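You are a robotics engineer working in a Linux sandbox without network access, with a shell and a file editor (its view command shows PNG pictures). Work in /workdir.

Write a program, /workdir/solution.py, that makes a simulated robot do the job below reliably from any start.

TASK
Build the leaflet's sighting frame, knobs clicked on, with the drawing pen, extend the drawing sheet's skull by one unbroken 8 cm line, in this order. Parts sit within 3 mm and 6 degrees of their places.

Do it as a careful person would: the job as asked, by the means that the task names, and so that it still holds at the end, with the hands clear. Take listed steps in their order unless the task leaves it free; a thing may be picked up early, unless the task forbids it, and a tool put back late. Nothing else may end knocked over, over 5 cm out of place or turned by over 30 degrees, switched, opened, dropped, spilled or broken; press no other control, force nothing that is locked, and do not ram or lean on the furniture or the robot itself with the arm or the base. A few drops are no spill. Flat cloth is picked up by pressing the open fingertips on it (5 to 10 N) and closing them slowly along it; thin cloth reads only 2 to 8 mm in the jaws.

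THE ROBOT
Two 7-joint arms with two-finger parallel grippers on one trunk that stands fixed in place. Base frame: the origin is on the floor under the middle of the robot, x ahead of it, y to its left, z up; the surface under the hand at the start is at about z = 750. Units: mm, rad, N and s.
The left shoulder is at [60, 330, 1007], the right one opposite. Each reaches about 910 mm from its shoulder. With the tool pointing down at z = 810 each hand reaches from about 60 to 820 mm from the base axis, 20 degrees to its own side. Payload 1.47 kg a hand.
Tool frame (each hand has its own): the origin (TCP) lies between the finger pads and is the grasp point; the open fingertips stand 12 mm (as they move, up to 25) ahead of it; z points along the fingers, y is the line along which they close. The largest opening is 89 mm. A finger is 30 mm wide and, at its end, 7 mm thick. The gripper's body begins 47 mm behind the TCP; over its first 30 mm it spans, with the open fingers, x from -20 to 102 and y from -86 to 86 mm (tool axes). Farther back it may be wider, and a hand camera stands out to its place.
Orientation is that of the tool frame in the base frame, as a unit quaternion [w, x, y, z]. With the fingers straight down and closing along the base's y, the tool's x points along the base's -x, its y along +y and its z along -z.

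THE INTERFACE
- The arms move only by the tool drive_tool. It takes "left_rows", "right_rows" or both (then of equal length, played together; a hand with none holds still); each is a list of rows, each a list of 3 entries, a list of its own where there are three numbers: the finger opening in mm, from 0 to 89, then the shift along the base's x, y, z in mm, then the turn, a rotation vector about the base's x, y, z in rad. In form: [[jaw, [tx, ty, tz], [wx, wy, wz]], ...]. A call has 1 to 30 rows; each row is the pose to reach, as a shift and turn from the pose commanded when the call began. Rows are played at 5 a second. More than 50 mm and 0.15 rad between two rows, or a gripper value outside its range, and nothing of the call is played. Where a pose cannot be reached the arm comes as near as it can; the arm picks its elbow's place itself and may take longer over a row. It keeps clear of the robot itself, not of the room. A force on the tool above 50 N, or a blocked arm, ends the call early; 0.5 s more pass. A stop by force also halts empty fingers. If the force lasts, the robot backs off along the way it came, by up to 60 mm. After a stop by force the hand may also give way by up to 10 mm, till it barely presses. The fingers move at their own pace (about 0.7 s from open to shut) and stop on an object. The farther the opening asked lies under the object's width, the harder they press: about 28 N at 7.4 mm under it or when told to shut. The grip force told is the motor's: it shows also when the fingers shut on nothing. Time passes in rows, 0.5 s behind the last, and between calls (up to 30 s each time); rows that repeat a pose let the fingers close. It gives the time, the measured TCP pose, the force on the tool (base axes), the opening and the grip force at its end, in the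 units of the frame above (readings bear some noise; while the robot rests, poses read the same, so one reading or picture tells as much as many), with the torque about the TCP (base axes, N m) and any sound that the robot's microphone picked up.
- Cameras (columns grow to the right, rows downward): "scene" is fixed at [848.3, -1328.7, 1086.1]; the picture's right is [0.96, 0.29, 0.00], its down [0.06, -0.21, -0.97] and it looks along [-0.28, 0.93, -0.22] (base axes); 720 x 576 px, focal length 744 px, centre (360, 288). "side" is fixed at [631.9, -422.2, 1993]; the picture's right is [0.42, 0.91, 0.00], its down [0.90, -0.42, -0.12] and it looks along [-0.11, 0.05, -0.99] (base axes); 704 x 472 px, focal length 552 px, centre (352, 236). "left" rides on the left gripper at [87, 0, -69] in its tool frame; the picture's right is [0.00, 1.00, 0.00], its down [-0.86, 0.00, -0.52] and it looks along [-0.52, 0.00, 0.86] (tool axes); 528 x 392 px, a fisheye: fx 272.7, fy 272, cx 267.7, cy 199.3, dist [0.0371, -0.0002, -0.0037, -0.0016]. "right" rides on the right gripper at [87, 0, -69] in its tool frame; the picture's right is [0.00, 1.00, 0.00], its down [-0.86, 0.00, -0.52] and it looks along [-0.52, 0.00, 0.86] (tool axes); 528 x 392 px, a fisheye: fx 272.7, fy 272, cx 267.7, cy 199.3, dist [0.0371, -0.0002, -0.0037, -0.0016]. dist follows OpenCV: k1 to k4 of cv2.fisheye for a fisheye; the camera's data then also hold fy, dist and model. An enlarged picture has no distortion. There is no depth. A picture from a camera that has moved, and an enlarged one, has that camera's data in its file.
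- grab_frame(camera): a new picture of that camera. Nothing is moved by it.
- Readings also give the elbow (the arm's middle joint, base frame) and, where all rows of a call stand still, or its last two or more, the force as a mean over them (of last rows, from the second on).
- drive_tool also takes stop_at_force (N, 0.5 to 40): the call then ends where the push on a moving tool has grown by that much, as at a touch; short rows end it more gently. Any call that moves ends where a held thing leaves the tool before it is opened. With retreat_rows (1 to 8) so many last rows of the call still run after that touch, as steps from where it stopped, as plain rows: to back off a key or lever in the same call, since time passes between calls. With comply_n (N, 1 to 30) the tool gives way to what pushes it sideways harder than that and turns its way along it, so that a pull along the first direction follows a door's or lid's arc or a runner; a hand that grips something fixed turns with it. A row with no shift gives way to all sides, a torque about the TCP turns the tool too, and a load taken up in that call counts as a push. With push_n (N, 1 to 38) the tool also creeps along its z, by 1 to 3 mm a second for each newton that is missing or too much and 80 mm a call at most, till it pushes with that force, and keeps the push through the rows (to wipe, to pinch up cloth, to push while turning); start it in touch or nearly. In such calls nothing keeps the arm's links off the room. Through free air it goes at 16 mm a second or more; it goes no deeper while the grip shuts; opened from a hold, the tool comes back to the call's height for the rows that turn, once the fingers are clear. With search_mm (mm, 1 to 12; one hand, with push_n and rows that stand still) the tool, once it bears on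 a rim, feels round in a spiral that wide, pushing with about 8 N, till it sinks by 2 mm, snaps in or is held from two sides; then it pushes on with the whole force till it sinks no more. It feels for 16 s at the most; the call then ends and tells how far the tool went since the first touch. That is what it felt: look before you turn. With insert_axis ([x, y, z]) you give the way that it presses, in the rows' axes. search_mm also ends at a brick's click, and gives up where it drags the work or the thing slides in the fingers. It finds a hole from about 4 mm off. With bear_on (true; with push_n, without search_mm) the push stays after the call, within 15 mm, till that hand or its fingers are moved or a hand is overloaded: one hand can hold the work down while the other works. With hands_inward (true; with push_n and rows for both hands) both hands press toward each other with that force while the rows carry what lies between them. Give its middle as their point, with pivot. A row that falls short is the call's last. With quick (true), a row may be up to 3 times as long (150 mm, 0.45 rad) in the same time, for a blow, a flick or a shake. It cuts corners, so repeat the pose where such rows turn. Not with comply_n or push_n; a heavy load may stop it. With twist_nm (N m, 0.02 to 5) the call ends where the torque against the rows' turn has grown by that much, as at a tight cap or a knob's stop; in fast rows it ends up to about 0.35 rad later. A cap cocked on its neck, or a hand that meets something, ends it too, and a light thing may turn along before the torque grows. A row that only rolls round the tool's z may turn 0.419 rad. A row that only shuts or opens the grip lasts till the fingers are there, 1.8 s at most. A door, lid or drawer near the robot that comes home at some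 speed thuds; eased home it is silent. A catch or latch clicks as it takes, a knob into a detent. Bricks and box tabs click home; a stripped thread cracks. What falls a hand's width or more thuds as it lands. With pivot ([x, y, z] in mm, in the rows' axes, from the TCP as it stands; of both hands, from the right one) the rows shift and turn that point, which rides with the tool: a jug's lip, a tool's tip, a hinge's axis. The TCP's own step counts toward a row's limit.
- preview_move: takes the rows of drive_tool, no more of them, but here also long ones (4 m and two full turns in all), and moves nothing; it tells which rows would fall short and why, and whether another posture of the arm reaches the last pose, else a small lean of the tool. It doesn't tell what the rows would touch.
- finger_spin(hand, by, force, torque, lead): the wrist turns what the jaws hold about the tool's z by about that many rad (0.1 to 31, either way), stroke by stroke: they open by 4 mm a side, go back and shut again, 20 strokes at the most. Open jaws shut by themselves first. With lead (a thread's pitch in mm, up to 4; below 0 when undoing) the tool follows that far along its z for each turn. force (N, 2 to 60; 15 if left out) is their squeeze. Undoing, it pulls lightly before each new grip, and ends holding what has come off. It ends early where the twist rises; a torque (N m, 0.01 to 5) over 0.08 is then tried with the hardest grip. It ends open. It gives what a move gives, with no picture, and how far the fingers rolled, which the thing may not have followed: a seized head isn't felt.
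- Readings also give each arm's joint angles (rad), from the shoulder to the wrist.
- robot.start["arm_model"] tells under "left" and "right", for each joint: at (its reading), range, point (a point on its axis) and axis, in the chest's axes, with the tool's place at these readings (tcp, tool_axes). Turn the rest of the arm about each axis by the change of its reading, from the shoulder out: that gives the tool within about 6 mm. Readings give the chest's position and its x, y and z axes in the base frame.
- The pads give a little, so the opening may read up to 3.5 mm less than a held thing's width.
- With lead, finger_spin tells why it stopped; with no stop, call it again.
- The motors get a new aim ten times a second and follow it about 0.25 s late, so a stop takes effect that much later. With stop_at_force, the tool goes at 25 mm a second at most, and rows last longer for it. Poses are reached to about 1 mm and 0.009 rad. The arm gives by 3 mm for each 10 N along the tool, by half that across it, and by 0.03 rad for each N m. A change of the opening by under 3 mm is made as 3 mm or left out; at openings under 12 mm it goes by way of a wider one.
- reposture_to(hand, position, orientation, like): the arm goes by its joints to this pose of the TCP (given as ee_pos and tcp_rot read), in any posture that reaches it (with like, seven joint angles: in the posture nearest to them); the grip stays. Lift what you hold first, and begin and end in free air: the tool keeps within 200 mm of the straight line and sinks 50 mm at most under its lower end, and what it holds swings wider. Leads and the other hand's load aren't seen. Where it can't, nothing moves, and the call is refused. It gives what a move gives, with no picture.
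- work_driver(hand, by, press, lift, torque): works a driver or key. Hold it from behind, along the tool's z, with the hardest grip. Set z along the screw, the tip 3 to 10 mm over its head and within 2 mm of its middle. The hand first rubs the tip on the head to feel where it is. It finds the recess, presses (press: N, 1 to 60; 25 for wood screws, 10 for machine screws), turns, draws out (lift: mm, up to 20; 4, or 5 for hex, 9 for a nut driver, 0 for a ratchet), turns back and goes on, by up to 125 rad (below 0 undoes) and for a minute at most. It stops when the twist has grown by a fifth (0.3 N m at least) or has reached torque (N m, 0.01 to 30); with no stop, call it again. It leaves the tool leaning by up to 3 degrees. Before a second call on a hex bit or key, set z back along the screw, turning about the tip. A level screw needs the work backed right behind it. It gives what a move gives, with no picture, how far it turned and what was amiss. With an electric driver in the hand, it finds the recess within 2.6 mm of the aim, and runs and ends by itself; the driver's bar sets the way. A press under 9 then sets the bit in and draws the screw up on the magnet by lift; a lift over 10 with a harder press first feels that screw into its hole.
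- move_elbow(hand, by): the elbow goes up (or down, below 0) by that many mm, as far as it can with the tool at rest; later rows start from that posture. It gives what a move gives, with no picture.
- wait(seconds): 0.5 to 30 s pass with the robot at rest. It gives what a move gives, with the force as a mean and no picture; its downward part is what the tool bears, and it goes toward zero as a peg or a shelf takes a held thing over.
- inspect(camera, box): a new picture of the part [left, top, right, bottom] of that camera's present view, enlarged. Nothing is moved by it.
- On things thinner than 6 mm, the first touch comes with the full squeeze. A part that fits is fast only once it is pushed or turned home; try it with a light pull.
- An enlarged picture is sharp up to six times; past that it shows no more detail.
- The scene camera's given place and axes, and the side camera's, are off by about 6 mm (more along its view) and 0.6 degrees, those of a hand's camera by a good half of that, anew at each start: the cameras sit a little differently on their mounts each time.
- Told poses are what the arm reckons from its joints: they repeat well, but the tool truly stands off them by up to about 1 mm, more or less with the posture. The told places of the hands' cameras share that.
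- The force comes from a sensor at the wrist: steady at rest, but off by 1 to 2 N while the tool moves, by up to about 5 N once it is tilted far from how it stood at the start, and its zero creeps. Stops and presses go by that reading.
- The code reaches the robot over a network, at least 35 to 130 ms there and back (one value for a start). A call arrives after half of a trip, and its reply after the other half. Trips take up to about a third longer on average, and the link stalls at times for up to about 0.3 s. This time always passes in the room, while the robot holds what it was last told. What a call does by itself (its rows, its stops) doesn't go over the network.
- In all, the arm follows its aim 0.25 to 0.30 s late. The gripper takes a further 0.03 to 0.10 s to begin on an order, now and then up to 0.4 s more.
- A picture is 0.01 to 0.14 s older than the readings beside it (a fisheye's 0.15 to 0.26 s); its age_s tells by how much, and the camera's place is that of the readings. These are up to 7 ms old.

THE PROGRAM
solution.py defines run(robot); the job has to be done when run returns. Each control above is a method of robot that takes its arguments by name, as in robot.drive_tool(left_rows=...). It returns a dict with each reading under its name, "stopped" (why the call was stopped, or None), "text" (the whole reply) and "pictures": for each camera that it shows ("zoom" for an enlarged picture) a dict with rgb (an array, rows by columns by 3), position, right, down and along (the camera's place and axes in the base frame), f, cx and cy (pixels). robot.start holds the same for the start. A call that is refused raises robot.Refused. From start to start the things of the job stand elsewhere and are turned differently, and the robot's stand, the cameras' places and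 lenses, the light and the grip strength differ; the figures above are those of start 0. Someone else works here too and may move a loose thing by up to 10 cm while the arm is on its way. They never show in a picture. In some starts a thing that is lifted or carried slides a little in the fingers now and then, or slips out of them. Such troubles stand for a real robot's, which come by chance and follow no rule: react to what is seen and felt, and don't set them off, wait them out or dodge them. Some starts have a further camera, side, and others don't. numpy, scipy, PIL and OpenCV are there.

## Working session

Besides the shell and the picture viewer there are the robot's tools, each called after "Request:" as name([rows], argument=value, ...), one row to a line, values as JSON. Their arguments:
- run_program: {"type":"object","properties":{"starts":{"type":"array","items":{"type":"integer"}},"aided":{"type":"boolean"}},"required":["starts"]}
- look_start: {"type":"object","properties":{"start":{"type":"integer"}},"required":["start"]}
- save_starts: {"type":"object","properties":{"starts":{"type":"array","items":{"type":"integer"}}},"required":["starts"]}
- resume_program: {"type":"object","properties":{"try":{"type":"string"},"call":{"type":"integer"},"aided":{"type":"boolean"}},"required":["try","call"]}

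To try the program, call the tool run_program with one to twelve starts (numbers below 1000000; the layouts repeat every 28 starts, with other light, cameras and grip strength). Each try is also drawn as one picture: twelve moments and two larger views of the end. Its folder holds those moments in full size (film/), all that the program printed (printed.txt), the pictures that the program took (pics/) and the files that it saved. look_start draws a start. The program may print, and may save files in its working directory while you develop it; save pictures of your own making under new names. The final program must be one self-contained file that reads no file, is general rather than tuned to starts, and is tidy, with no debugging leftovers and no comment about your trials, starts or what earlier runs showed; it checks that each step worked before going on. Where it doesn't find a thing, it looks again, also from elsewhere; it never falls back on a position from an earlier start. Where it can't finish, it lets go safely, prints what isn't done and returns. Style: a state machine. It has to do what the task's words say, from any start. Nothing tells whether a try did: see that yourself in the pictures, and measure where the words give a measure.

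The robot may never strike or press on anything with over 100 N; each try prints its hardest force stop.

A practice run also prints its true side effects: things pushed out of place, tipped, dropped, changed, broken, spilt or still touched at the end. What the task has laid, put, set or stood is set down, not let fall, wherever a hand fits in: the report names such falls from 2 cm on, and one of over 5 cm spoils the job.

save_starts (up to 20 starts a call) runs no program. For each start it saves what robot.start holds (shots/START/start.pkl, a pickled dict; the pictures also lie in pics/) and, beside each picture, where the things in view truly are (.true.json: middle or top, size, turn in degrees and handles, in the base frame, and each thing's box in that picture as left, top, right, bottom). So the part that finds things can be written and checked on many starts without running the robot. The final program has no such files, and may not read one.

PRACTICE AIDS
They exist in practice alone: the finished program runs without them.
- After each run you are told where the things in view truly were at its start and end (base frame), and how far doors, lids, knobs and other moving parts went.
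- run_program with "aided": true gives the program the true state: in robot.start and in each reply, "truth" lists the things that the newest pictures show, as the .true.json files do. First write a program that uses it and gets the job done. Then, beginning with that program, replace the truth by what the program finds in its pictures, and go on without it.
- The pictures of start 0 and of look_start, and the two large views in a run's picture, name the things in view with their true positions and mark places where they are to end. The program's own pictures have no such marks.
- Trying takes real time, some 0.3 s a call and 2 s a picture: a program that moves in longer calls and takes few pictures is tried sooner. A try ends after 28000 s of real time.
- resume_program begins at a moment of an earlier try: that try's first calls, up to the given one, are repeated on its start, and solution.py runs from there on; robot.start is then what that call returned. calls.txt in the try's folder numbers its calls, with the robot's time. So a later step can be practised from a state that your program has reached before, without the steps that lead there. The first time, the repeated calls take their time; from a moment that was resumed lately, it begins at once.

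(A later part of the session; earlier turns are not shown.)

```bash
cd /workdir && cat src/e_search.py
```

```text
# ---------------------------------------------------------------------------- coarse search

class TopView:
    """A picture laid out on level planes round a point of the table."""

    def __init__(self, shot, centre, reach, cell):
        self.shot, self.cell = shot, cell
        self.half = int(reach / cell) + 1
        steps = np.arange(-self.half, self.half + 1) * cell
        self.grid = np.stack(np.meshgrid(centre[0] + steps, centre[1] + steps), -1)

    def colours(self, z):
        """The colours on the plane at height z, and where it is in view."""
        points = np.dstack([self.grid, np.full(self.grid.shape[:2], z)])
        pixels = self.shot.project(points)
        return self.shot.sample(pixels), self.shot.sees_pixels(pixels)


class OutlineSearch(TopView):
    """Slides a thing's outline, and its colour if it has one, over a picture, up to `reach` from a point."""

    DIRECTIONS = 12

    def __init__(self, shot, thing, centre, reach, cell):
        super().__init__(shot, centre, reach + 1.3 * max(norm(thing.shape.points)) + 8 * cell, cell)
        self.thing, self.centre, self.steps = thing, centre, int(reach / cell)
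        self.core = thing.lattice((-0.45, 0.45)) if thing.colour else np.zeros((0, 3))
        self.planes = {}

    def plane(self, z):
        """For each direction, how clearly the colour changes that way and not across it; last, its likeness."""
        if z not in self.planes:
            colours, seen = self.colours(z)
            logs = cv2.GaussianBlur(np.log(colours + 10), (0, 0), 1.2)
            dx, dy = (np.gradient(logs, axis=k) for k in (1, 0))
            xx, xy, yy = (dx * dx).sum(2), (dx * dy).sum(2), (dy * dy).sum(2)
            change = np.array([np.sqrt(np.abs(x * x * xx + 2 * x * y * xy + y * y * yy))
                               for x, y, _ in circle(2 * self.DIRECTIONS)[:self.DIRECTIONS].tolist()])
            change = np.maximum(change - np.roll(change, self.DIRECTIONS // 2, axis=0), 0)
            layers = [*change / (change + 0.05), likeness(colours, self.thing.colour or BLACK)]
            self.planes[z] = np.where(seen, layers, np.float32(0.2))
        return self.planes[z]

    def scores(self, T, rows, columns):
        """How well the picture shows the thing when its pose T is shifted by these many cells."""
        eye = self.shot.eye - self.cell * np.array([columns.mean(), rows.mean(), 0])
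        points, along, _ = self.thing.shape.edges(apply(inverse(T), eye))
        pick = slice(None, None, max(1, len(points) // 60))
        across = np.cross(along[pick] @ T[:3, :3].T, apply(T, points[pick]) - eye)
        layers = np.rint(np.arctan2(across[:, 1], across[:, 0]) / np.pi * self.DIRECTIONS).astype(int)
        layers = [*layers % self.DIRECTIONS, *[-1] * len(self.core)]
        points = apply(T, np.vstack([points[pick], self.core]))
        ray, levels = points - eye, np.round(points[:, 2] / 4) * 4
        spots = points + ray * ((levels - points[:, 2]) / ray[:, 2])[:, None]
        firsts = np.rint((spots - self.centre)[:, :2] / self.cell).astype(int) + self.half + (columns[0], rows[0])
        cuts = [self.plane(z)[k, j:j + len(rows), i:i + len(columns)] for z, k, (i, j) in zip(levels, layers, firsts)]
        outline, core = cuts[:len(across)], cuts[len(across):]
        return sum(outline) / len(outline) * (np.sqrt(sum(core) / len(core)) if core else 1)

    def best(self, rest, yaws, count, tiles=1):
        """The best poses, with their scores, for a shape that rests as in `rest` on the centre's level.

        A tall shape looks different across the picture and needs more than one tile.
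        """
        poses = [flat(*self.centre, yaw) @ rest for yaw in yaws]
        bands = np.array_split(np.arange(-self.steps, self.steps + 1), tiles)
        scores = np.array([np.block([[self.scores(T, rows, columns) for columns in bands] for rows in bands])
                           for T in poses])
        top = scores.max(0)
        peaks = np.argwhere(top == cv2.dilate(top, np.ones((9, 9))))
        return [(top[j, i], shifted(poses[scores[:, j, i].argmax()], [*(np.array([i, j]) - self.steps) * self.cell, 0]))
                for j, i in peaks[np.argsort(-top[tuple(peaks.T)])[:count]]]


def search_colour(shot, tint, size, around, reach, count=4):
    """Points near `around`, at its height, where a spot under `size` wide stands out in a tint.

    `tint` weighs the logarithms of red, green and blue.
    """
    view = TopView(shot, around, reach, 1.5)
    colours, seen = view.colours(around[2])
    spot = cv2.GaussianBlur(np.log(colours + 10) @ np.float32(tint), (0, 0), 2.5)
    r = int(size / 2 / view.cell)
    spot = seen * (spot - cv2.dilate(spot, cv2.circle(np.zeros((2 * r + 1,) * 2, np.uint8), (r, r), r, 1)))
    peaks = np.argwhere((spot == cv2.dilate(spot, np.ones((r, r)))) & (spot > 0.18))
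    peaks = peaks[np.argsort(-spot[tuple(peaks.T)])[:count]]
    return [np.r_[view.grid[j, i], around[2]] for j, i in peaks]


class InkView(TopView):
    """A top view of the drawing sheet: where there is paper, and how dark the lines on it are."""

    def __init__(self, shot, centre, reach, others):
        super().__init__(shot, centre, reach, 0.4)
        colours, seen = self.colours(SHEET_Z)
        coarse = np.dstack([self.grid, np.full(seen.shape, SHEET_Z)])[::4, ::4]
        free = cv2.resize(shot.sees(coarse, others).astype(np.uint8), seen.shape, interpolation=cv2.INTER_NEAREST)
        seen = cv2.erode(free & seen, disc(15), borderValue=0) > 0
        blank = cv2.medianBlur(colours.astype(np.uint8), 31).astype(np.float32)
        grey = blank.mean(2)
        white = (blank[..., 0] < 1.4 * blank[..., 2]) & (grey > 0.5 * np.percentile(grey, 95))
        self.paper = seen & (cv2.erode(white.astype(np.uint8), disc(15)) > 0)
        self.no_paper = seen & ~self.paper
        self.ink = self.paper * (1 - cv2.GaussianBlur(colours.mean(2), (0, 0), 1.0) / np.maximum(grey, 1))

    def at(self, image, points):
        """The values of one of the view's images at points of the sheet; 0 outside the view."""
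        cells = ((points[..., :2] - self.grid[0, 0]) / self.cell).astype(np.float32)
        return cv2.remap(image.astype(np.float32), cells, None, cv2.INTER_LINEAR)

    def sketch(self):
        """The points of the largest drawing in view."""
        grain = np.median(np.abs(self.ink[self.paper])) if self.paper.any() else 0
        labels = cv2.connectedComponents((self.ink > max(0.03, 6 * grain)).astype(np.uint8))[1]
        lines = ((np.bincount(labels.ravel()) > 25)[labels] & (labels > 0)).astype(np.uint8)
        labels = cv2.connectedComponents(cv2.dilate(lines, disc(15)))[1] * lines
        sizes = np.bincount(labels[labels > 0], minlength=2)
        points = self.grid[labels == max(1, sizes.argmax())]
        return np.column_stack([points, np.full(len(points), SHEET_Z)])

    def shows_all(self, sketch):
        """Whether there is paper in view all round a sketch, so that none of it can be hidden."""
        return len(sketch) > 500 and self.at(self.paper, sketch[::10, None] + 5 * circle(8)).min() > 0.5

    def shows_line(self, start, end):
        """Whether the ink runs without a gap between two points; None if too much is hidden."""
        band = strip(start, end, 3, 4)
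        in_view = self.at(self.paper, band).min(1) > 0.5
        return bool(np.all(self.at(self.ink, band).max(1)[in_view] > 0.1)) if in_view.mean() > 0.9 else None


def strip(start, end, spare, half_width):
    """A grid of points along a line, row by row across it, but for `spare` mm at either end."""
    along = unit(end - start)
    middle = start + np.arange(spare, norm(end - start) - spare, 0.3)[:, None] * along
    return middle[:, None] + np.arange(-half_width, half_width, 0.2)[:, None] * np.cross(UP, along)


def loose_end(sketch):
    """The point where a stroke of a sketch ends in the open, and its heading there."""
    def openness(point):
        near = (sketch - point)[norm(sketch - point) < 18, :2]
        return norm(near.mean(0)) - 3 * np.sqrt(np.linalg.eigvalsh(np.cov(near.T, bias=True))[0])

    end = max(sketch[::2], key=openness)
    return end, unit(end - sketch[norm(sketch - end) < 12].mean(0))


def disc(radius):
    return cv2.getStructuringElement(cv2.MORPH_ELLIPSE, (2 * radius + 1,) * 2)
```

```bash
cd /workdir && cat src/j_job.py
```

```text
# ---------------------------------------------------------------------------- the job

GOOD_FIT = 0.4
MAX_SETBACKS = 12       # for any one part, counting its detours
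PRESS = 2.3             # how far under a top the pen or the fingertips are aimed, which gives about 3.5 N

# How far a pose may be off, along and about the axes, when it is fitted anew.
ON_A_TOP = (3, 3, 0.5, 0.002, 0.002, 0.03)
IN_A_SLOT = (2, 2, 0.3, 0.025, 0.005, 0.02)
ANYHOW = (2.5, 2.5, 8, 0.1, 0.1, 0.05)
IN_THE_JAWS = (1.5, 0.15, 3, 0.0012, 0.02, 0.0012)
SLID_DOWN = (0.2, 0.15, 3, 0.0012, 0.004, 0.0012)


class Job:
    """The state machine.  Each state is a method that returns the next state, or None at the end."""

    def __init__(self, robot):
        self.robot = robot
        self.arms = [Arm(robot, 'right'), Arm(robot, 'left')]       # the working arm comes first
        self.parked = False                                         # whether the other is out of the way
        self.bench = Bench()
        self.part = self.way = None
        self.setbacks = 0                                           # with this part
        self.misses = 0                                             # of these, since it was last taken
        self.lean = np.zeros(3)                                     # how far its mate stands off its place
        self.home = None                                            # where the pen lay
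        self.lines = []                                             # where its line may go
        self.drawn = False

    def run(self):
        state = self.calibrate
        while state:
            try:
                state = state()
            except (Trouble, self.robot.Refused) as trouble:
                print(f'Setback: {trouble}')
                state = self.after_setback(state)
        self.report()

    def after_setback(self, state):
        self.setbacks += 1
        self.misses += 1
        if state in (self.give_up, self.withdraw):
            return self.withdraw if state == self.give_up else None
        return self.recover if self.setbacks <= MAX_SETBACKS else self.give_up

    def report(self):
        missing = [f'seating the {part.name}' for part in self.bench.parts if part.slot and not part.done]
        missing += ['drawing the line'] * (not self.drawn)
        missing += ['putting the pen back'] * (self.home is not None and not self.bench.pen.done)
        print(f'Not done: {", ".join(missing)}.' if missing else 'The frame is built and the line is drawn.')

    # ------------------------------------------------------------------ getting about

    @property
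    def arm(self):
        return self.arms[0]

    def travel(self, arm, goal):
        """Take a hand, and what it holds, to a pose by a free way."""
        obstacles = [*self.bench.obstacles(), *self.arms[arm is self.arm].solids()]
        start, end = find_route(arm, goal, np.array(obstacles))
        if arm.go(arm.model.forward(start)[0]) or arm.swing(start, end) or arm.go(goal):
            raise Trouble(f'the {arm.side} arm was stopped on its way')

    def park(self, arm):
        side = np.sign(arm.shoulder[1])
        self.travel(arm, hand_down((150, 700 * side, 1150), 0.4 * side))

    def take_turn(self, arm):
        """Make `arm` the working one, with the other parked at its side."""
        if arm is not self.arm:
            self.arms.reverse()
            self.parked = False
        if not self.parked:
            self.park(self.arms[1])
            self.parked = True

    def view(self, points, goal):
        """An enlarged picture of some points from a tool pose."""
        self.travel(self.arm, goal)
        return self.arm.zoom(points)

    # ------------------------------------------------------------------ finding things

    def calibrate(self):
        for arm in self.arms:
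            arm.go(at_height(arm.aim, max(arm.aim[2, 3], 1090)))
            if not arm.calibrate():
                raise Trouble(f'the {arm.side} camera does not show its fingers')
        return self.survey

    def survey(self):
        """Look over the table with both hands and find the board, the base and the leaflet."""
        bench, shots, first = self.bench, {}, self.part is None
        self.parked = False
        for arm in self.arms:
            self.travel(arm, hand_down((400, 170 if arm.side == 'left' else -220, 1090), 0.0, 0.35))
            shots[arm.side] = arm.look()
        self.find_large(bench.board, shots['left'], 100, 300, range(-180, 0, 2))
        self.find_large(bench.base, shots['right'], -150, 330, range(0, 360, 3))
        self.find_large(bench.leaflet, shots['right'], -600, 220, range(-110, -70, 2))
        if first:
            self.find_parts(shots['left'], shots['right'])
        return self.resume

    def find_large(self, thing, shot, y, reach, degrees):
        """Find one of the large things in an overview; one that was found before may have been moved."""
        centre, yaws, known = np.array([400, y, TABLE_Z]), np.radians(degrees), thing.pose is not None
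        if known:
            centre, reach, yaws = thing.pose[:3, 3], 130, yaw_of(thing.pose) + np.radians(range(-45, 46, 3))
        others = [*self.bench.screens(thing), *self.arm.screens()]
        guesses = [T for _, T in OutlineSearch(shot, thing, centre, reach, 3).best(STANDING, yaws, 4)]
        found = best_fit([shot], thing.shape, guesses, ON_A_TOP, others)
        if known and best_fit([shot], thing.shape, [thing.pose], np.divide(ON_A_TOP, 3), others).support > found.support - 0.06:
            return
        if found.support < GOOD_FIT:
            raise Trouble(f'the {thing.name} was not found')
        self.bench.move(thing, levelled(found.pose, TABLE_Z))

    def find_parts(self, left, right):
        """Take the parts to be in their places on the board; the small ones may stand beside it."""
        bench, board = self.bench, self.bench.board
        parts = [part for part in bench.parts if part.slot]
        board.pose = max(turned_poses(board.pose, 2), key=lambda T: sum(
            best_fit([left], part.shape, [T @ pose(part.slot)], IN_A_SLOT).support for part in parts[:3]))
        for part in parts:
            part.pose = board.pose @ pose(part.slot)
            if part.tint is None or any(search_colour(shot, part.tint, 1.8 * part.height, apply(part.pose, part.middle),
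                                                      10 + part.height) for shot in (left, right)):
                continue
            spots = search_colour(right, part.tint, 1.8 * part.height, [400, -150, TABLE_Z] + part.middle, 330)
            spots = [spot for spot in spots if not bench.covers(board, spot)]
            part.pose = flat(*spots[0][:2], TABLE_Z) if spots else None

    def search(self):
        """Look for a part whose place is not known: where it was last seen, then all over the table."""
        part, bench = self.part, self.bench
        spots = [np.array([x, y, TABLE_Z]) for x in (370, 650) for y in (-420, -160, 100, 360)]
        near = np.array([600, -50, TABLE_Z]) if part.last_seen is None else np.r_[part.last_seen[:2], TABLE_Z]
        for slant, needed in ((0 * UP, 0.5), (0.3 * circle(3)[self.setbacks % 3], 0.42)):
            for spot in [near, *sorted(spots, key=lambda spot: norm(spot - near))]:
                self.take_turn(min(self.arms, key=lambda arm: norm(spot - arm.shoulder) - 200 * (arm is self.arm)))
                wide = self.spot_part(square(spot, SEARCH_REACH), 340, SEARCH_REACH, slant, bench.known_places(part))
                close = [fit for guess in wide[:3] if guess.evidence > max(needed - 0.15, wide[0].evidence - 0.1)
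                         for fit in self.spot_part(corners(part, guess.pose), 200, 12, slant, [guess.pose])[:1]]
                found = max(close, key=lambda fit: fit.evidence, default=None)
                if found and found.evidence > needed:
                    part.pose = settled(part, found.pose, bench)
                    return self.take_stock
        print(f'The {part.name} cannot be found.')
        return self.give_up

    def spot_part(self, points, distance, reach, slant, hints):
        """Look at some points from two sides; the poses, within `reach` of their middle, that the part may have."""
        distance = max(distance, 1.4 * np.ptp(points[:, :2], axis=0).max() * (reach < SEARCH_REACH))
        shots = [self.view(points, goal) for goal in two_outlooks(self.arm, points, distance, self.bench, slant)]
        spot = np.r_[points.mean(0)[:2], TABLE_Z]
        return guess_poses(shots, self.part, spot, reach, self.bench, hints) if shots and all(shots) else []

    def take_stock(self):
        """A part that was lost may turn out to be in its seat."""
        part, bench = self.part, self.bench
        if part.name == 'knob' and norm(apply(part.pose, part.middle) - apply(bench.seat(part), 13 * UP)) < 4:
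            part.pose = bench.seat(part)
            return self.press
        if part.slot and is_near(part, bench.seat(part), 2.5):
            part.pose, part.done = bench.seat(part), True
        return self.choose

    # ------------------------------------------------------------------ taking a part

    def choose(self):
        """Pick the next part, and the arm and grip that suit both its place and where it goes."""
        part = next((part for part in self.bench.parts if not part.done), None)
        if part is not self.part:
            self.part, self.setbacks, self.misses = part, 0, 0
        if part is None:
            return self.withdraw
        if part.pose is None:
            return self.search
        self.way = self.plan()
        if self.way is None:
            raise Trouble(f'there is no way to take the {part.name}')
        part.pose = self.way.starts[0]
        self.take_turn(self.way.arm)
        return self.approach

    def plan(self):
        """A way for the part.  One that is hemmed in, or was missed again and again, is dragged clear first."""
        bench, part = self.bench, self.part
        if part is bench.pen:
            way = plan_pen_way(bench, self.arms, part.pose if self.home is None else self.home, self.drawn)
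        else:
            way = Planner(bench, part, self.arms).way()
        if self.setbacks and not self.arms[1].part and (way is None or self.misses % 4 == 3):
            return plan_drag(bench, part, self.arms) or way
        return way

    def approach(self):
        """Hover over the part and see exactly where it is."""
        arm, part, T = self.arm, self.part, self.part.pose
        hover = over(T @ self.way.grip)
        aside = hover[:3, 1] * np.sign(hover[:3, 1] @ (arm.shoulder - hover[:3, 3]))
        self.travel(arm, shifted(hover, part.peek * aside * (abs(aside[2]) < 0.2)))
        if arm.jaw < WIDE_OPEN:
            arm.set_jaw(WIDE_OPEN)
        views, others = [(arm.zoom(corners(part)), part.shape)], self.bench.screens(part)
        if lean_of(T) > 0.02:
            found = fit_shape(views, T, (2, 2, 0.5, 0.01, 0.01, 0.02), pivot(part, T), others)
            part.pose = found.pose
        else:
            found = fit_shape(views, T, (5, 5, 0.3, 0, 0, 0) if part.tint else IN_A_SLOT, others=others)
            foot = apply(found.pose, 0 * UP if part.peek else part.middle)
            part.pose = flat(*foot[:2], T[2, 3], yaw_of(found.pose))
        if found.support < GOOD_FIT:
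            raise Trouble(f'the {part.name} is not where it was')
        if part is self.bench.pen and self.home is None:
            self.home = part.pose
        return self.drag if self.way.purpose == 'drag' else self.grasp

    def grasp(self):
        arm, part, way = self.arm, self.part, self.way
        goal = part.pose @ way.grip
        arm.set_jaw(way.width + way.play)
        arm.move(backed(goal, STAND_OFF))
        if arm.move(goal, 10, stop_at_force=4):
            if norm((arm.tool - goal)[:3, 3]) > 3:
                raise Trouble(f'the fingers met something beside the {part.name}')
            arm.move(raised(arm.aim, 1))
        arm.set_jaw(0)
        if not -3.5 < arm.opening - way.width < 1.5:
            raise Trouble(f'the fingers missed the {part.name}')
        arm.part, arm.held = part, shifted(inverse(way.grip), apply(inverse(arm.tool), goal[:3, 3]) * (1, 0, 1))
        part.pose, self.misses = None, 0
        return self.take_over if self.arms[1].part else self.lift

    def lift(self):
        if self.arm.move(raised(self.arm.aim, 30), 10):
            raise Trouble(f'the {self.part.name} does not come free')
        return self.use

    def use(self):
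        """Go on with the held part."""
        self.take_turn(self.arm)
        if self.way.purpose == 'draw':
            return self.draw if self.lines else self.read_sketch
        return {'seat': self.carry, 'lay': self.lay, 'present': self.present}[self.way.purpose]

    def measure_held(self, close_up=None):
        """See how the part lies in the jaws, in case that it has slid."""
        arm, part = self.arm, self.part
        whole = arm.zoom(corners(part, arm.tool @ arm.held), 15)
        shape, prior = part.in_jaws or part.shape, SLID_DOWN if part.name == 'knob' else IN_THE_JAWS
        views = [(whole, shape)]
        fits = [(fit_shape(views, T, prior, whole.tool), far)
                for T, far in slid_poses(part, whole.tool, whole.tool @ arm.held)]
        found = max(fits, key=lambda fit: fit[0].support - 0.002 * fit[1])[0]
        if close_up:
            found = fit_shape([*views, (close_up, shape)], found.pose, prior, whole.tool)
        if found.support < GOOD_FIT:
            raise Trouble(f'the {part.name} is not in the jaws as it was')
        arm.held = inverse(whole.tool) @ found.pose

    def let_go(self, rise):
        arm, part = self.arm, self.part
        part.pose, arm.part = arm.tool @ arm.held, None
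        arm.set_jaw(self.way.width + TIGHT_PLAY)
        arm.move(raised(arm.aim, rise), 20)

    def lay(self):
        """Set the held part down at the end of its way."""
        arm, part, end = self.arm, self.part, self.way.end
        self.travel(arm, raised(end @ inverse(arm.held), 35))
        with suppress(Trouble):
            self.measure_held()
        goal = end @ inverse(arm.held)
        arm.move(raised(goal, 25))
        arm.move(raised(goal, -6), 5, stop_at_force=3)
        if (arm.tool - goal)[2, 3] > 20:
            raise Trouble(f'something is in the way of the {part.name}')
        self.let_go(RISE)
        part.pose = end
        self.setbacks += 1
        return self.check if part is self.bench.pen and self.drawn else self.choose

    # ------------------------------------------------------------------ detours

    def drag(self):
        """Draw the part into the open under the closed fingertips."""
        arm, part, way = self.arm, self.part, self.way
        touch, stroke = part.pose @ way.grip, (way.end - way.starts[0])[:3, 3]
        arm.set_jaw(0)
        arm.move(raised(touch, 10))
        arm.move(raised(touch, -6), 2, stop_at_force=2)
        arm.move(at_height(touch, arm.tool[2, 3] - PRESS))
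        arm.move(shifted(arm.aim, stroke), 3, stop_at_force=12)
        arm.move(raised(arm.aim, RISE), 10)
        arm.set_jaw(WIDE_OPEN)
        part.last_seen, part.pose = apply(part.pose, part.middle) + stroke, None
        self.setbacks += 1
        self.misses += 1
        return self.search

    def present(self):
        """Hold the part upright for the other hand, which goes on from here."""
        arm, part = self.arm, self.part
        self.travel(arm, self.way.end @ inverse(arm.held))
        self.measure_held()
        arm.move(self.way.end @ inverse(arm.held))
        part.pose = arm.tool @ arm.held
        self.bench.helper = Thing('helping hand', finger_blocks(arm.opening),
                                  inverse(arm.tool) @ arm.model.solids(arm.joints, self.way.width + TIGHT_PLAY), arm.tool)
        self.arms.reverse()
        return self.choose

    def take_over(self):
        """Both hands hold the part: the one that brought it lets go."""
        giver = self.arms[1]
        giver.part = self.bench.helper.pose = None
        giver.set_jaw(giver.opening + TIGHT_PLAY)
        giver.move(backed(giver.aim, 90), 15)
        self.parked = False
        return self.lift

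    # ------------------------------------------------------------------ seating a part

    def seat(self):
        """The held part's pose in its seat, turned as its way has it."""
        seat = self.bench.seat(self.part)
        return min(turned_poses(seat, self.part.turns), key=lambda T: norm(turn_between(T, self.way.end)))

    def goal(self):
        """Where the tool has to be for the held part to sit in its seat."""
        return shifted(self.seat(), self.lean) @ inverse(self.arm.held)

    def carry(self):
        self.lean = np.zeros(3)
        self.travel(self.arm, raised(self.goal(), self.part.entry + HOVER))
        return self.align

    def align(self):
        """See how the part lies in the jaws and where its seat is, and line them up."""
        arm, part, bench, base = self.arm, self.part, self.bench, self.bench.base
        eye = (arm.tool @ arm.mount)[:3, 3]
        mate = min(part.mates, key=lambda mate: norm(mate.pose[:3, 3] - eye), default=None)
        mouth = apply(mate.pose, UP * (mate.height - 8)) if mate else apply(self.seat(), UP * part.entry)
        close = arm.zoom([mouth, mouth + HOVER * UP], 18)
        self.measure_held(close)
        views = [(shot, base.shape) for shot in (arm.zoom(corners(base), 5), close) if shot]
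        found = fit_shape(views, base.pose, (2, 2, 0.2, 0.001, 0.001, 0.015),
                          others=[*bench.screens(base), *arm.screens()])
        if found.support < GOOD_FIT:
            raise Trouble('the base is not where it was')
        bench.move(base, levelled(found.pose, TABLE_Z))
        if len(part.mates) == 1:
            found = fit_shape([(close, mate.shape)], mate.pose, (1, 1, 0.3, 0.003, 0.003, 0.01), pose(mouth),
                              [*bench.screens(mate), *arm.screens()])
            if found.support > GOOD_FIT:
                top = UP * (mate.height - 8)
                self.lean = (apply(found.pose, top) - apply(bench.seat(mate), top)) * (1, 1, 0)
        arm.move(raised(self.goal(), part.entry + 2), 10)
        return self.insert

    def insert(self):
        """Lower the part until it touches; where it lands on a rim, feel round for the opening."""
        arm, part, goal = self.arm, self.part, self.goal()
        arm.sounds = ''
        for feel in (True, True, False):
            arm.move(raised(goal, part.fall or -3), 5, stop_at_force=5)
            short = (arm.tool - goal)[2, 3] - part.fall
            if short < (7.5 if part.name == 'knob' else 3.5):
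                return self.release
            if feel:
                arm.follow([arm.aim] * 2, push_n=8, search_mm=3, insert_axis=[0, 0, -1])
                arm.move(at_height(goal, arm.tool[2, 3] + 1))
        raise Trouble(f'the {part.name} stops {short:.0f} mm short of its seat')

    def release(self):
        self.let_go(lift_off(self.part))
        self.part.pose = shifted(self.seat(), self.lean)
        return self.press if self.part.name == 'knob' else self.check

    def press(self):
        """Push a knob home with the closed fingertips, taking out the arm's sideways give."""
        part, obstacles = self.part, self.bench.obstacles(self.part)
        tips = Way(turned_poses(part.pose, ROUND), hand_down((0, 0, part.height + fingertip(0))), 0, 0, 0)
        way = next(iter(reachable([tips], [self.arm], obstacles) or reachable([tips], self.arms, obstacles)), None)
        if way is None:
            raise Trouble('the knob is out of reach')
        arm, touch = way.arm, way.starts[0] @ way.grip
        self.take_turn(arm)
        arm.set_jaw(0)
        self.travel(arm, raised(touch, 12))
        arm.move(raised(touch, -4), 4, stop_at_force=3)
        for _ in range(16):
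            if 'snap' in arm.sounds or arm.force[2] > 42:
                break
            arm.move(shifted(arm.aim, [*(touch - arm.tool)[:2, 3], -np.clip(0.3 * (48 - arm.force[2]), 1, 3)]))
        home = 'snap' in arm.sounds or arm.force[2] > 42 and abs(arm.tool - touch)[2, 3] < 2
        arm.move(raised(touch, 40), 4)
        if not home:
            raise Trouble('the knob did not click')
        return self.check

    def check(self):
        """See that the part is where it belongs."""
        arm, part, bench = self.arm, self.part, self.bench
        arm.set_jaw(WIDE_OPEN)
        found = fit_shape([(arm.zoom(corners(part)), part.shape)], part.pose, (1.5, 1.5, 1.5, 0.015, 0.015, 0.03),
                          pivot(part, part.pose), bench.screens(part))
        placed, part.pose = part.pose, found.pose
        if found.support < GOOD_FIT or not is_near(part, placed, 15 if part is bench.pen else 3):
            raise Trouble(f'the {part.name} is not in its place')
        part.pose, part.done = placed, True
        return self.choose

    # ------------------------------------------------------------------ drawing

    def read_sheet(self, centre, reach, side=1):
        """A top view of the sheet round a point, taken past the held pen; None if there is none."""
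        centre = np.r_[centre[:2], SHEET_Z]
        goal = outlook(self.arm, centre, 270, self.bench.obstacles(), bearing=(0.15, 0.4 * side, 0))
        shot = goal is not None and self.view(square(centre, reach), goal)
        return InkView(shot, centre, reach, self.arm.screens()) if shot else None

    def read_sketch(self):
        """Find the sketch round the pen's place, and the lines that could extend it."""
        for offset, side in product([0 * UP, *140 * circle(6)], (1, -1)):
            wide = self.read_sheet(self.home[:3, 3] + offset, 130, side)
            sketch = wide.sketch() if wide else ()
            close = self.read_sheet(sketch.mean(0), 70, side) if len(sketch) > 500 else None
            sketch = close.sketch() if close else ()
            self.lines = plan_lines(sketch, wide) if close and close.shows_all(sketch) else []
            if self.lines:
                return self.draw
        raise Trouble('the sketch was not found')

    def draw(self):
        """Stand the pen on the sketch and draw the line in one stroke."""
        arm = self.arm
        stroke = plan_stroke(arm, self.way.starts[0], self.lines, self.bench.obstacles())
        if stroke is None:
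            raise Trouble('the pen cannot be brought to the sketch')
        (start, end), T = stroke
        self.travel(arm, raised(T @ inverse(arm.held), 30))
        self.measure_held()
        goal = T @ inverse(arm.held)
        arm.move(raised(goal, 8), 10)
        arm.rest()
        unloaded = arm.force[2]
        arm.move(raised(goal, -8), 1, stop_at_force=2)
        goal = at_height(goal, arm.tool[2, 3] - PRESS)
        arm.move(goal)
        arm.rest()
        if arm.force[2] - unloaded < 1.5:
            raise Trouble('the pen does not bear on the paper')
        self.lines = [(start, end)]
        arm.move(shifted(goal, end - start), 1)
        arm.move(raised(arm.aim, 30), 6)
        return self.check_line

    def check_line(self):
        """See that the line has no gap; else it is gone over again."""
        (start, end), = self.lines
        views = (self.read_sheet((start + end) / 2, 55, side) for side in (1, -1))
        verdicts = (view.shows_line(start, end) for view in views if view)
        if next((verdict for verdict in verdicts if verdict is not None), True) is False:
            raise Trouble('the line has a gap')
        self.drawn = True
        home = easiest(self.arm, turned_poses(self.home, 36), inverse(self.arm.held), RISE,
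                       self.way.width + TIGHT_PLAY, self.bench.obstacles())[0]
        self.way = replace(self.way, purpose='lay', end=home)
        return self.lay

    # ------------------------------------------------------------------ setbacks and endings

    def recover(self):
        """Get clear, and forget where the part was unless it is still held."""
        part = self.part
        if part is None:
            return self.calibrate
        if self.arms[1].part:
            self.retreat(self.arm)
            self.arms.reverse()
            self.bench.helper.pose = None
            self.way = replace(self.way, purpose='present', end=part.pose, width=self.arm.opening)
        arm = self.arm
        if arm.part and arm.opening < 1.5:
            part.pose, arm.part = arm.tool @ arm.held, None
        if part.pose is not None:
            part.last_seen, part.pose = apply(part.pose, part.middle), None
        self.retreat(arm)
        return self.survey

    def retreat(self, arm):
        """Take a hand straight up, letting go of all but the part that it carries."""
        arm.sounds = ''
        if not arm.part:
            arm.set_jaw(min(WIDE_OPEN, arm.opening + TIGHT_PLAY))
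        arm.move(raised(arm.aim, np.clip(1000 - arm.aim[2, 3], 60, 150)), 10)
        if not arm.part:
            arm.set_jaw(WIDE_OPEN)

    def resume(self):
        """Go on after a survey.  A hold that has failed again and again is given up for a new one."""
        if not self.arm.part:
            return self.choose
        end = self.place_to_put() if self.misses > 2 and self.part.rests else None
        if end is not None:
            self.way, self.misses = replace(self.way, purpose='lay', end=end), 0
        return self.use

    def place_to_put(self):
        """A pose on the bare table for the held part; None if the hand can reach none."""
        arm, part = self.arm, self.part
        ends = poses_on(self.bench.free_spots(part, arm.tool), part, [STANDING] * bool(part.slot) + level_rests(part))
        end, cost = easiest(arm, ends, inverse(arm.held), RISE, arm.opening + TIGHT_PLAY, self.bench.obstacles())
        return end if cost < np.inf else None

    def give_up(self):
        """Set down what is held: on the bare table, or else right below."""
        if self.arms[1].part:
            self.arms.reverse()
            self.bench.helper.pose = self.part.pose = None
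            self.parked = False
        arm = self.arm
        if arm.part:
            with suppress(Trouble):
                self.take_turn(arm)
                end = self.place_to_put()
                if end is not None:
                    self.travel(arm, raised(end @ inverse(arm.held), 35))
            arm.move(at_height(arm.aim, TABLE_Z), stop_at_force=3)
            self.let_go(RISE)
        return self.withdraw

    def withdraw(self):
        for arm in self.arms[:1 if self.parked else 2]:
            self.park(arm)
        return None


def run(robot):
    Job(robot).run()
```

```bash
cd /workdir && cat src/h_plan.py
```

```text
# ---------------------------------------------------------------------------- planning

JAW_PLAY = 14.0         # how much wider than a part the jaws open to take it
TIGHT_PLAY = 8.0        # the same for a part that lies, and for letting go
WIDE_OPEN = 88.0
HOVER = 22.0            # how far over the frame a part is held while it is lined up
RISE = 70.0             # how far over a part the hand stops to look at it
STAND_OFF = 40.0        # how much of the way from there goes along the fingers
PITCHES = (0.0, 0.15, -0.15, 0.35, -0.35, 0.6, -0.6, 0.85, -0.85, 1.1, -1.1)
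MEETING_POINTS = [(400, 0, 960), (400, 130, 900), (380, -110, 990)]


def over(T):
    """Where the hand stops to look before it goes to T."""
    return raised(backed(T, STAND_OFF), RISE - STAND_OFF)


def strain(arm, T, rise, opening, obstacles):
    """How awkward it is to get between T and `rise` over it; infinite if impossible."""
    hand = T @ hand_solids(opening)
    if T[2, 2] > 0.3 or gaps(hand, obstacles).min() < 0.5:
        return np.inf
    postures = []
    for dz in (rise, 0):
        postures.append(arm.model.solve(raised(T, dz)))
        if postures[-1] is None:
            return np.inf
    path = [flat(0, 0, dz) @ hand for dz in np.arange(15, rise + 15, 15)]
    path += [P @ hand_solids(opening) for P in (backed(T, STAND_OFF), over(T)) if rise and T[2, 2] > -0.99]
    room = gaps(np.concatenate([*path, arm.model.solids(postures[-1], opening)]), obstacles)
    if room.min() < 0.5:
        return np.inf
    return (2 * np.exp(-room / 8).sum() + 3 * np.exp(-min(map(arm.model.margin, postures)) / 0.15)
            + 0.03 * norm(turn_between(arm.aim, T)))


def turned_poses(T, turns):
    return [T @ pose(turn=UP * 2 * np.pi * k / turns) for k in range(turns)]


def easiest(arm, poses, grip, rise, opening, obstacles):
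    """Of several poses of a part, the one that is easiest to come down to, with its strain."""
    strains = [(T, strain(arm, T @ grip, rise, opening, obstacles)) for T in poses]
    return min(strains, key=lambda pair: pair[1], default=(None, np.inf))


def outlook(arm, point, distance, obstacles, slant=0 * UP, bearing=(0.1, 0, 0)):
    """A tool pose from which the camera looks down at a point, or None.

    `slant` moves the camera off the vertical; `bearing` turns the point off the picture's middle.
    """
    inward = unit((arm.shoulder - point) * (1, 1, 0))
    for lean in np.arange(0, 1.3, 0.25):
        back = unit(UP + slant + lean * inward)
        camera = pose(point + distance * back, np.pi * unit(np.cross(UP + back, (0, 1, 0))))
        poses = [T @ inverse(pose(turn=bearing)) for T in turned_poses(camera, 8)]
        T, cost = easiest(arm, poses, inverse(arm.mount), 0, WIDE_OPEN, obstacles)
        if cost < 1.5:
            return T @ inverse(arm.mount)
    return None


def two_outlooks(arm, points, distance, bench, slant):
    """Tool poses that show points from two sides, with little in the way; none if there are no two."""
    centre, obstacles = points.mean(0), bench.obstacles()
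    goals = [outlook(arm, centre, distance, obstacles, slant + side) for side in (0 * UP, *0.5 * circle(6))]

    def back(T):
        return unit((T @ arm.mount)[:3, 3] - centre)

    def hidden(T):
        eye = centre + distance * back(T)
        shares = [shape.hides(apply(inverse(P), points), apply(inverse(P), eye)) for P, shape in bench.screens()]
        return np.any(shares, axis=0).mean() + 0.3 * norm(back(T) - unit(UP + slant))

    goals = sorted((T for T in goals if T is not None), key=hidden)
    return next(([goals[0], T] for T in goals[1:] if norm(back(T) - back(goals[0])) > 0.3), [])


def within_reach(arm, T):
    """The posture for T, drawn toward the shoulder as far as it takes to be reached."""
    inward = unit((arm.shoulder - T[:3, 3]) * (1, 1, 0))
    postures = (arm.model.solve(shifted(T, distance * inward)) for distance in range(0, 200, 20))
    return next((joints for joints in postures if joints is not None), None)


def find_route(arm, goal, obstacles):
    """Two postures: the hand goes straight to the first, by the joints to the second, then
    straight to the goal."""
    carried = np.array([*hand_solids(max(arm.opening, arm.jaw)), *arm.load()])

    def straight_is_clear(end, posture):
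        via = arm.model.forward(posture)[0]
        steps = np.linspace(end, via, 2 + int(norm((via - end)[:3, 3]) / 15))
        needed = np.minimum(gaps(end @ carried, obstacles) - 1, 8)
        return np.all(gaps([T @ carried for T in steps], obstacles) >= needed)

    for z in np.arange(min(arm.aim[2, 3], goal[2, 3]), 1250, 20):
        first, second = (within_reach(arm, at_height(T, max(z, T[2, 3]))) for T in (arm.aim, goal))
        first = arm.joints if first is None else first
        if second is None:
            continue
        swept = [box for q in np.linspace(first, second, 40)
                 for box in (*arm.model.solids(q, 0)[-2:], *arm.model.forward(q)[0] @ carried)]
        if gaps(swept, obstacles).min() > 20 and straight_is_clear(arm.aim, first) and straight_is_clear(goal, second):
            return first, second
    raise Trouble(f'there is no free way for the {arm.side} arm')


# ---------------------------------------------------------------------------- choosing a grip

@dataclass
class Way:
    """How a part gets from where it is to where it goes next."""
    starts: list                    # its equivalent poses; once an arm is chosen, the best alone
    grip: np.ndarray                # the tool in its frame
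    width: float
    play: float
    cost: float
    arm: Arm = None
    end: np.ndarray = None
    purpose: str = 'lay'            # or 'seat', 'present', 'drag' or 'draw'


def stands(T):
    return lean_of(T) < 0.35


def standing_picks(part, T):
    return [Way(turned_poses(P, part.turns), grip, part.width, JAW_PLAY, 0.1 * rank)
            for P in both_ends(part, T) if stands(P) for rank, grip in enumerate(part.grips)]


def low_grip(point, depth, width, yaw, pitch, roll):
    """A tool pose with `point` between the pads, whose lowest corners reach `depth` under it."""
    slope = abs(np.sin(pitch))
    aside = max(0.0, 15 - depth / (2 * slope + 1e-6))
    behind = (depth - (16 - aside) * slope) / np.cos(pitch)
    return hand_down(point, yaw, pitch, roll) @ pose((np.sign(pitch) * aside, 0, behind - fingertip(width)))


def grips_across(part, T, hold, side, pitch):
    """Picks across a part in the pose T at one of its holds, the deepest and squarest first."""
    half, axes = np.diag(part.solids[0])[:3], T[:3, :3].T
    across, upward = sorted(np.delete([0, 1, 2], np.argmax(half + UP)), key=lambda k: abs(axes[k, 2]) + half[k] // 30)
    across, rolls = (1, (0.0, 0.08, -0.08, 0.15, -0.15)) if part.turns == ROUND else (across, (0.0,))
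    closing, width = side * axes[across], 2 * half[across]
    starts = turned_poses(T, part.turns) if abs(T[2, 2]) > 0.999 else [T]
    for share, roll in product((1.0, 0.75, 0.5), rolls):
        depth = share * (min(half[upward], 10) - 1.2 - abs(roll) * (width / 2 + TIGHT_PLAY / 2 + 7.5))
        tool = low_grip(apply(T, hold), depth, width, np.arctan2(-closing[0], closing[1]), pitch,
                        roll + np.arcsin(closing[2]))
        if depth > 1.4:
            yield Way(starts, inverse(T) @ tool, width, TIGHT_PLAY, 1.5 - share + 0.8 * abs(pitch) + 5 * abs(roll))


def loose_picks(part, T, obstacles):
    """For each hold and slant of the hand, the best pick that is clear of the part's own shape and of obstacles."""
    def is_clear(way):
        hand = way.grip @ hand_solids(way.width + way.play)
        return gaps(hand, part.solids).min() > 0.5 and any(gaps(P @ hand, obstacles).min() > 0.5 for P in way.starts)

    found = []
    for P, (rank, hold), side, pitch in product(both_ends(part, T), enumerate(part.holds), (1, -1), PITCHES):
        way = next(filter(is_clear, grips_across(part, P, hold, side, pitch)), None)
        if way and (P[2, 2] > -0.5 or not part.flips):
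            found.append(replace(way, cost=way.cost + 0.2 * rank))
    return found


def reachable(ways, arms, obstacles):
    """The picks that an arm can make, the easiest first.  The first arm is preferred."""
    found = []
    for (rank, arm), way in product(enumerate(arms), ways):
        start, cost = easiest(arm, way.starts, way.grip, RISE, way.width + way.play, obstacles)
        if cost < np.inf:
            found.append(replace(way, starts=[start], arm=arm, cost=way.cost + cost + 0.3 * rank))
    return sorted(found, key=lambda way: way.cost)


def best_way(ways, ends, rise, obstacles, purpose='lay'):
    """Of the reachable picks, the best that also reaches one of the poses `ends`; else None."""
    best = None
    for way in ways:
        if best and way.cost > best.cost - 0.3:
            break
        shut = way.grip @ hand_solids(way.width)
        open_ends = [T for T in ends if gaps(T @ shut, obstacles).min() > 0]
        end, cost = easiest(way.arm, open_ends, way.grip, rise, way.width + TIGHT_PLAY, obstacles)
        if way.cost + cost < (best.cost if best else np.inf):
            best = replace(way, end=end, cost=way.cost + cost, purpose=purpose)
    return best


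def poses_on(spots, part, rests):
    """A part over each of the spots in each of the rests, turned all ways."""
    return [flat(*spot, yaw) @ set_on(part, rest, 0 * UP)
            for spot in spots for rest in rests for yaw in np.arange(8) * np.pi / 4]


def level_rests(part):
    return [T for rest in part.rests for T in turned_poses(rest, 1 if part.turns == ROUND else 2)]


class Planner:
    """Finds the next way for a part of the frame.  Its plans take reachable picks and give a way or None."""

    def __init__(self, bench, part, arms):
        self.bench, self.part, self.both = bench, part, arms
        self.arms = [arm for arm in arms if not arm.part]
        self.obstacles = bench.obstacles(part)

    @cached_property
    def spots(self):
        """Free spots of the table from which the part, once it stands there, can be seated."""
        return [spot for spot in self.bench.free_spots(self.part, self.part.pose)[:7]
                if self.to_seat(reachable(standing_picks(self.part, pose(spot)), self.both, self.obstacles))][:4]

    def way(self):
        """A way to the part's seat; else one that stands it up; else one to where that can be done."""
        part, T = self.part, self.part.pose
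        return (self.to_seat(reachable(standing_picks(part, T), self.arms, self.obstacles)) or self.onward(T)
                or self.to_lie(self.picks(T)))

    def picks(self, T):
        ways = standing_picks(self.part, T) + loose_picks(self.part, T, self.obstacles)
        return reachable(ways, self.arms, self.obstacles)

    def onward(self, T):
        ways = self.picks(T)
        if stands(T):
            return self.to_seat(ways) or self.to_stand(ways) or self.to_other_hand(ways)
        if self.part.rights:
            return self.to_stand(ways) or self.to_seat(ways)
        return self.to_seat(ways) or self.to_other_hand(ways) or self.to_stand(ways)

    def to_seat(self, ways):
        seats = turned_poses(raised(self.bench.seat(self.part), self.part.fall), self.part.turns)
        return best_way(ways, seats, lift_off(self.part), self.obstacles, 'seat')

    def to_stand(self, ways):
        """Stand the part on the bare table, unless it is too thin for that."""
        rests = tipped({0, self.part.rights}) if self.part.rests else []
        return best_way(ways, poses_on(self.spots, self.part, rests), RISE, self.obstacles)

    def to_other_hand(self, ways):
        """Hold the part up, upright, for the other hand to take it on from there."""
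        part, ends = self.part, poses_on(MEETING_POINTS, self.part, [STANDING])
        takes = [T @ grip @ hand_solids(part.width + JAW_PLAY)
                 for T in turned_poses(STANDING, part.turns) for grip in part.grips]
        ways = [way for way in ways if len(self.arms) == 2 and any(
            gaps(way.grip @ hand_solids(way.width + way.play), take).min() > 2 for take in takes)]
        for plan, way in product((self.to_seat, self.to_stand), ways[:12]):
            giver, taker, opening = way.arm, self.arms[way.arm is self.arms[0]], way.width + TIGHT_PLAY
            costs = [sum(strain(giver, backed(T @ way.grip, back), 0, opening, self.obstacles) for back in (0, 90))
                     for T in ends]
            for T in [ends[k] for k in np.argsort(costs)[:6] if costs[k] < 3]:
                around = np.array([*self.obstacles, *giver.model.solids(giver.model.solve(T @ way.grip), opening)])
                if plan(reachable(standing_picks(part, T), [taker], around)):
                    return replace(way, end=T, purpose='present')
        return None

    def to_lie(self, ways):
        """Lay the part on the bare table where it can be taken onward."""
        ends = poses_on(self.spots, self.part, level_rests(self.part))
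        moves = (best_way(ways, [T], RISE, self.obstacles) for T in ends)
        return next((way for way in moves if way and self.onward(way.end)), None)


def fingertips_on(point, heading):
    """Poses of the closed hand that touch a point with the fingertips' front edge, and how far they reach back."""
    yaw, tip = np.arctan2(heading[1], heading[0]), fingertip(0)
    level = [(hand_down(point - lead * heading + tip * UP, yaw + turn), 2 * lead)
             for turn, lead in ((0, 12), (np.pi, 12), (np.pi / 2, 5), (-np.pi / 2, 5))]
    leaning = [(hand_down(point, yaw + turn, pitch) @ pose((np.sign(pitch) * 15, 0, -tip)), 5)
               for turn in np.arange(8) * np.pi / 4 for pitch in (0.4, -0.4, 0.75)]
    return level + leaning


def plan_drag(bench, part, arms):
    """A stroke of the closed fingertips on top of a part that draws it into the open; None if there is none.

    A part that rolls falls behind the fingertips, which limits the stroke.
    """
    T, obstacles, ways = part.pose, bench.obstacles(part), []
    points = apply(T, part.lattice(np.linspace(-1, 1, 9)))
    foot = points[points[:, 2].argmin()]
    for heading, far in product(circle(16), (20, 42)):
        rooms = np.array([gaps(shifted(T, step * heading) @ np.array(part.solids), obstacles)
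                          for step in np.linspace(0, far, 4)])
        ahead = foot + (far + 10) * heading
        if np.any(rooms < np.minimum(rooms[0], 2) - 1) or bench.level(ahead) < bench.level(foot):
            continue
        crowding = 10 * np.exp(-rooms[-1] / 20).sum() + 40 * np.exp((TABLE_FRONT - ahead[0]) / 50) - far / 40
        rolls = (part.turns == ROUND) * norm(np.cross(T[:3, 2], heading))
        for hold in apply(T, part.holds[:3]):
            top = np.r_[hold[:2], points[norm(points[:, :2] - hold[:2]) < 18, 2].max() + 1]
            for tool, span in fingertips_on(top, heading):
                cost = crowding + max(0, rolls * far / 2 - span) / 4 + tool[2, 2]
                ways.append(Way([T], inverse(T) @ tool, 0, 0, cost, end=shifted(T, far * heading)))
    strokes = (best_way(reachable([way], arms, obstacles), [way.end], RISE, obstacles, 'drag')
               for way in sorted(ways, key=lambda way: way.cost))
    return next(filter(None, strokes), None)


def lift_off(part):
    """How far the hand rises from a part's seat to be clear of the frame."""
    return max(60, part.entry + HOVER - part.fall)


# ---------------------------------------------------------------------------- the line

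LINE_LENGTH = 82.5      # with a little to spare, and 1 mm of it on the sketch


def writing_poses(T, point):
    """The pen, which lies as in the pose T, stood upright on a point and turned all ways."""
    axis = T[:3, 2]
    stood = pose(turn=unit(np.cross(axis, UP)) * np.arccos(axis[2])) @ shifted(T, -T[:3, 3])
    return [flat(*point, yaw) @ stood for yaw in np.arange(24) * np.pi / 12]


def plan_pen_way(bench, arms, home, drawn):
    """A grip on the pen that can write with it, or once that is done put it back at `home`."""
    pen, obstacles = bench.pen, bench.obstacles(bench.pen)
    ways = reachable(loose_picks(pen, pen.pose, obstacles), arms, obstacles)
    if drawn:
        return best_way(ways, turned_poses(home, 36), RISE, obstacles)
    return best_way(ways, writing_poses(both_ends(pen, pen.pose)[0], np.r_[home[:2, 3], SHEET_Z]), 30, obstacles, 'draw')


def plan_lines(sketch, view):
    """Lines that carry on a sketch's loose end over blank paper, the least bent first."""
    end, heading = loose_end(sketch)
    start, lines = end - heading, []
    for bend in sorted(np.arange(-1.2, 1.21, 0.2), key=abs):
        finish = start + apply(pose(turn=UP * bend), LINE_LENGTH * heading)
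        crosses = norm(strip(start, finish, 8, 0.2)[::5, :1] - sketch[::4]).min() < 3
        if not crosses and not view.at(view.no_paper, strip(start, finish, -8, 8)).any():
            lines.append((start, finish))
    return lines


def plan_stroke(arm, lying_pose, lines, obstacles):
    """The best of the lines and the pen's pose at its start; None if none can be drawn.

    The pen is drawn nearly along the jaws' closing line: across it, it would swivel in the pads.
    """
    grip, best, least = inverse(arm.held), None, np.inf
    for rank, (start, end) in enumerate(lines):
        for T in writing_poses(lying_pose, start):
            askew = norm(np.cross((T @ grip)[:3, 1], unit(end - start)))
            cost = 0.2 * rank + askew
            if askew < 0.4 and cost < least:
                cost += sum(strain(arm, shifted(T, way) @ grip, 30, arm.opening, obstacles) for way in (0, end - start))
                if cost < least:
                    best, least = ((start, end), T), cost
    return best
```

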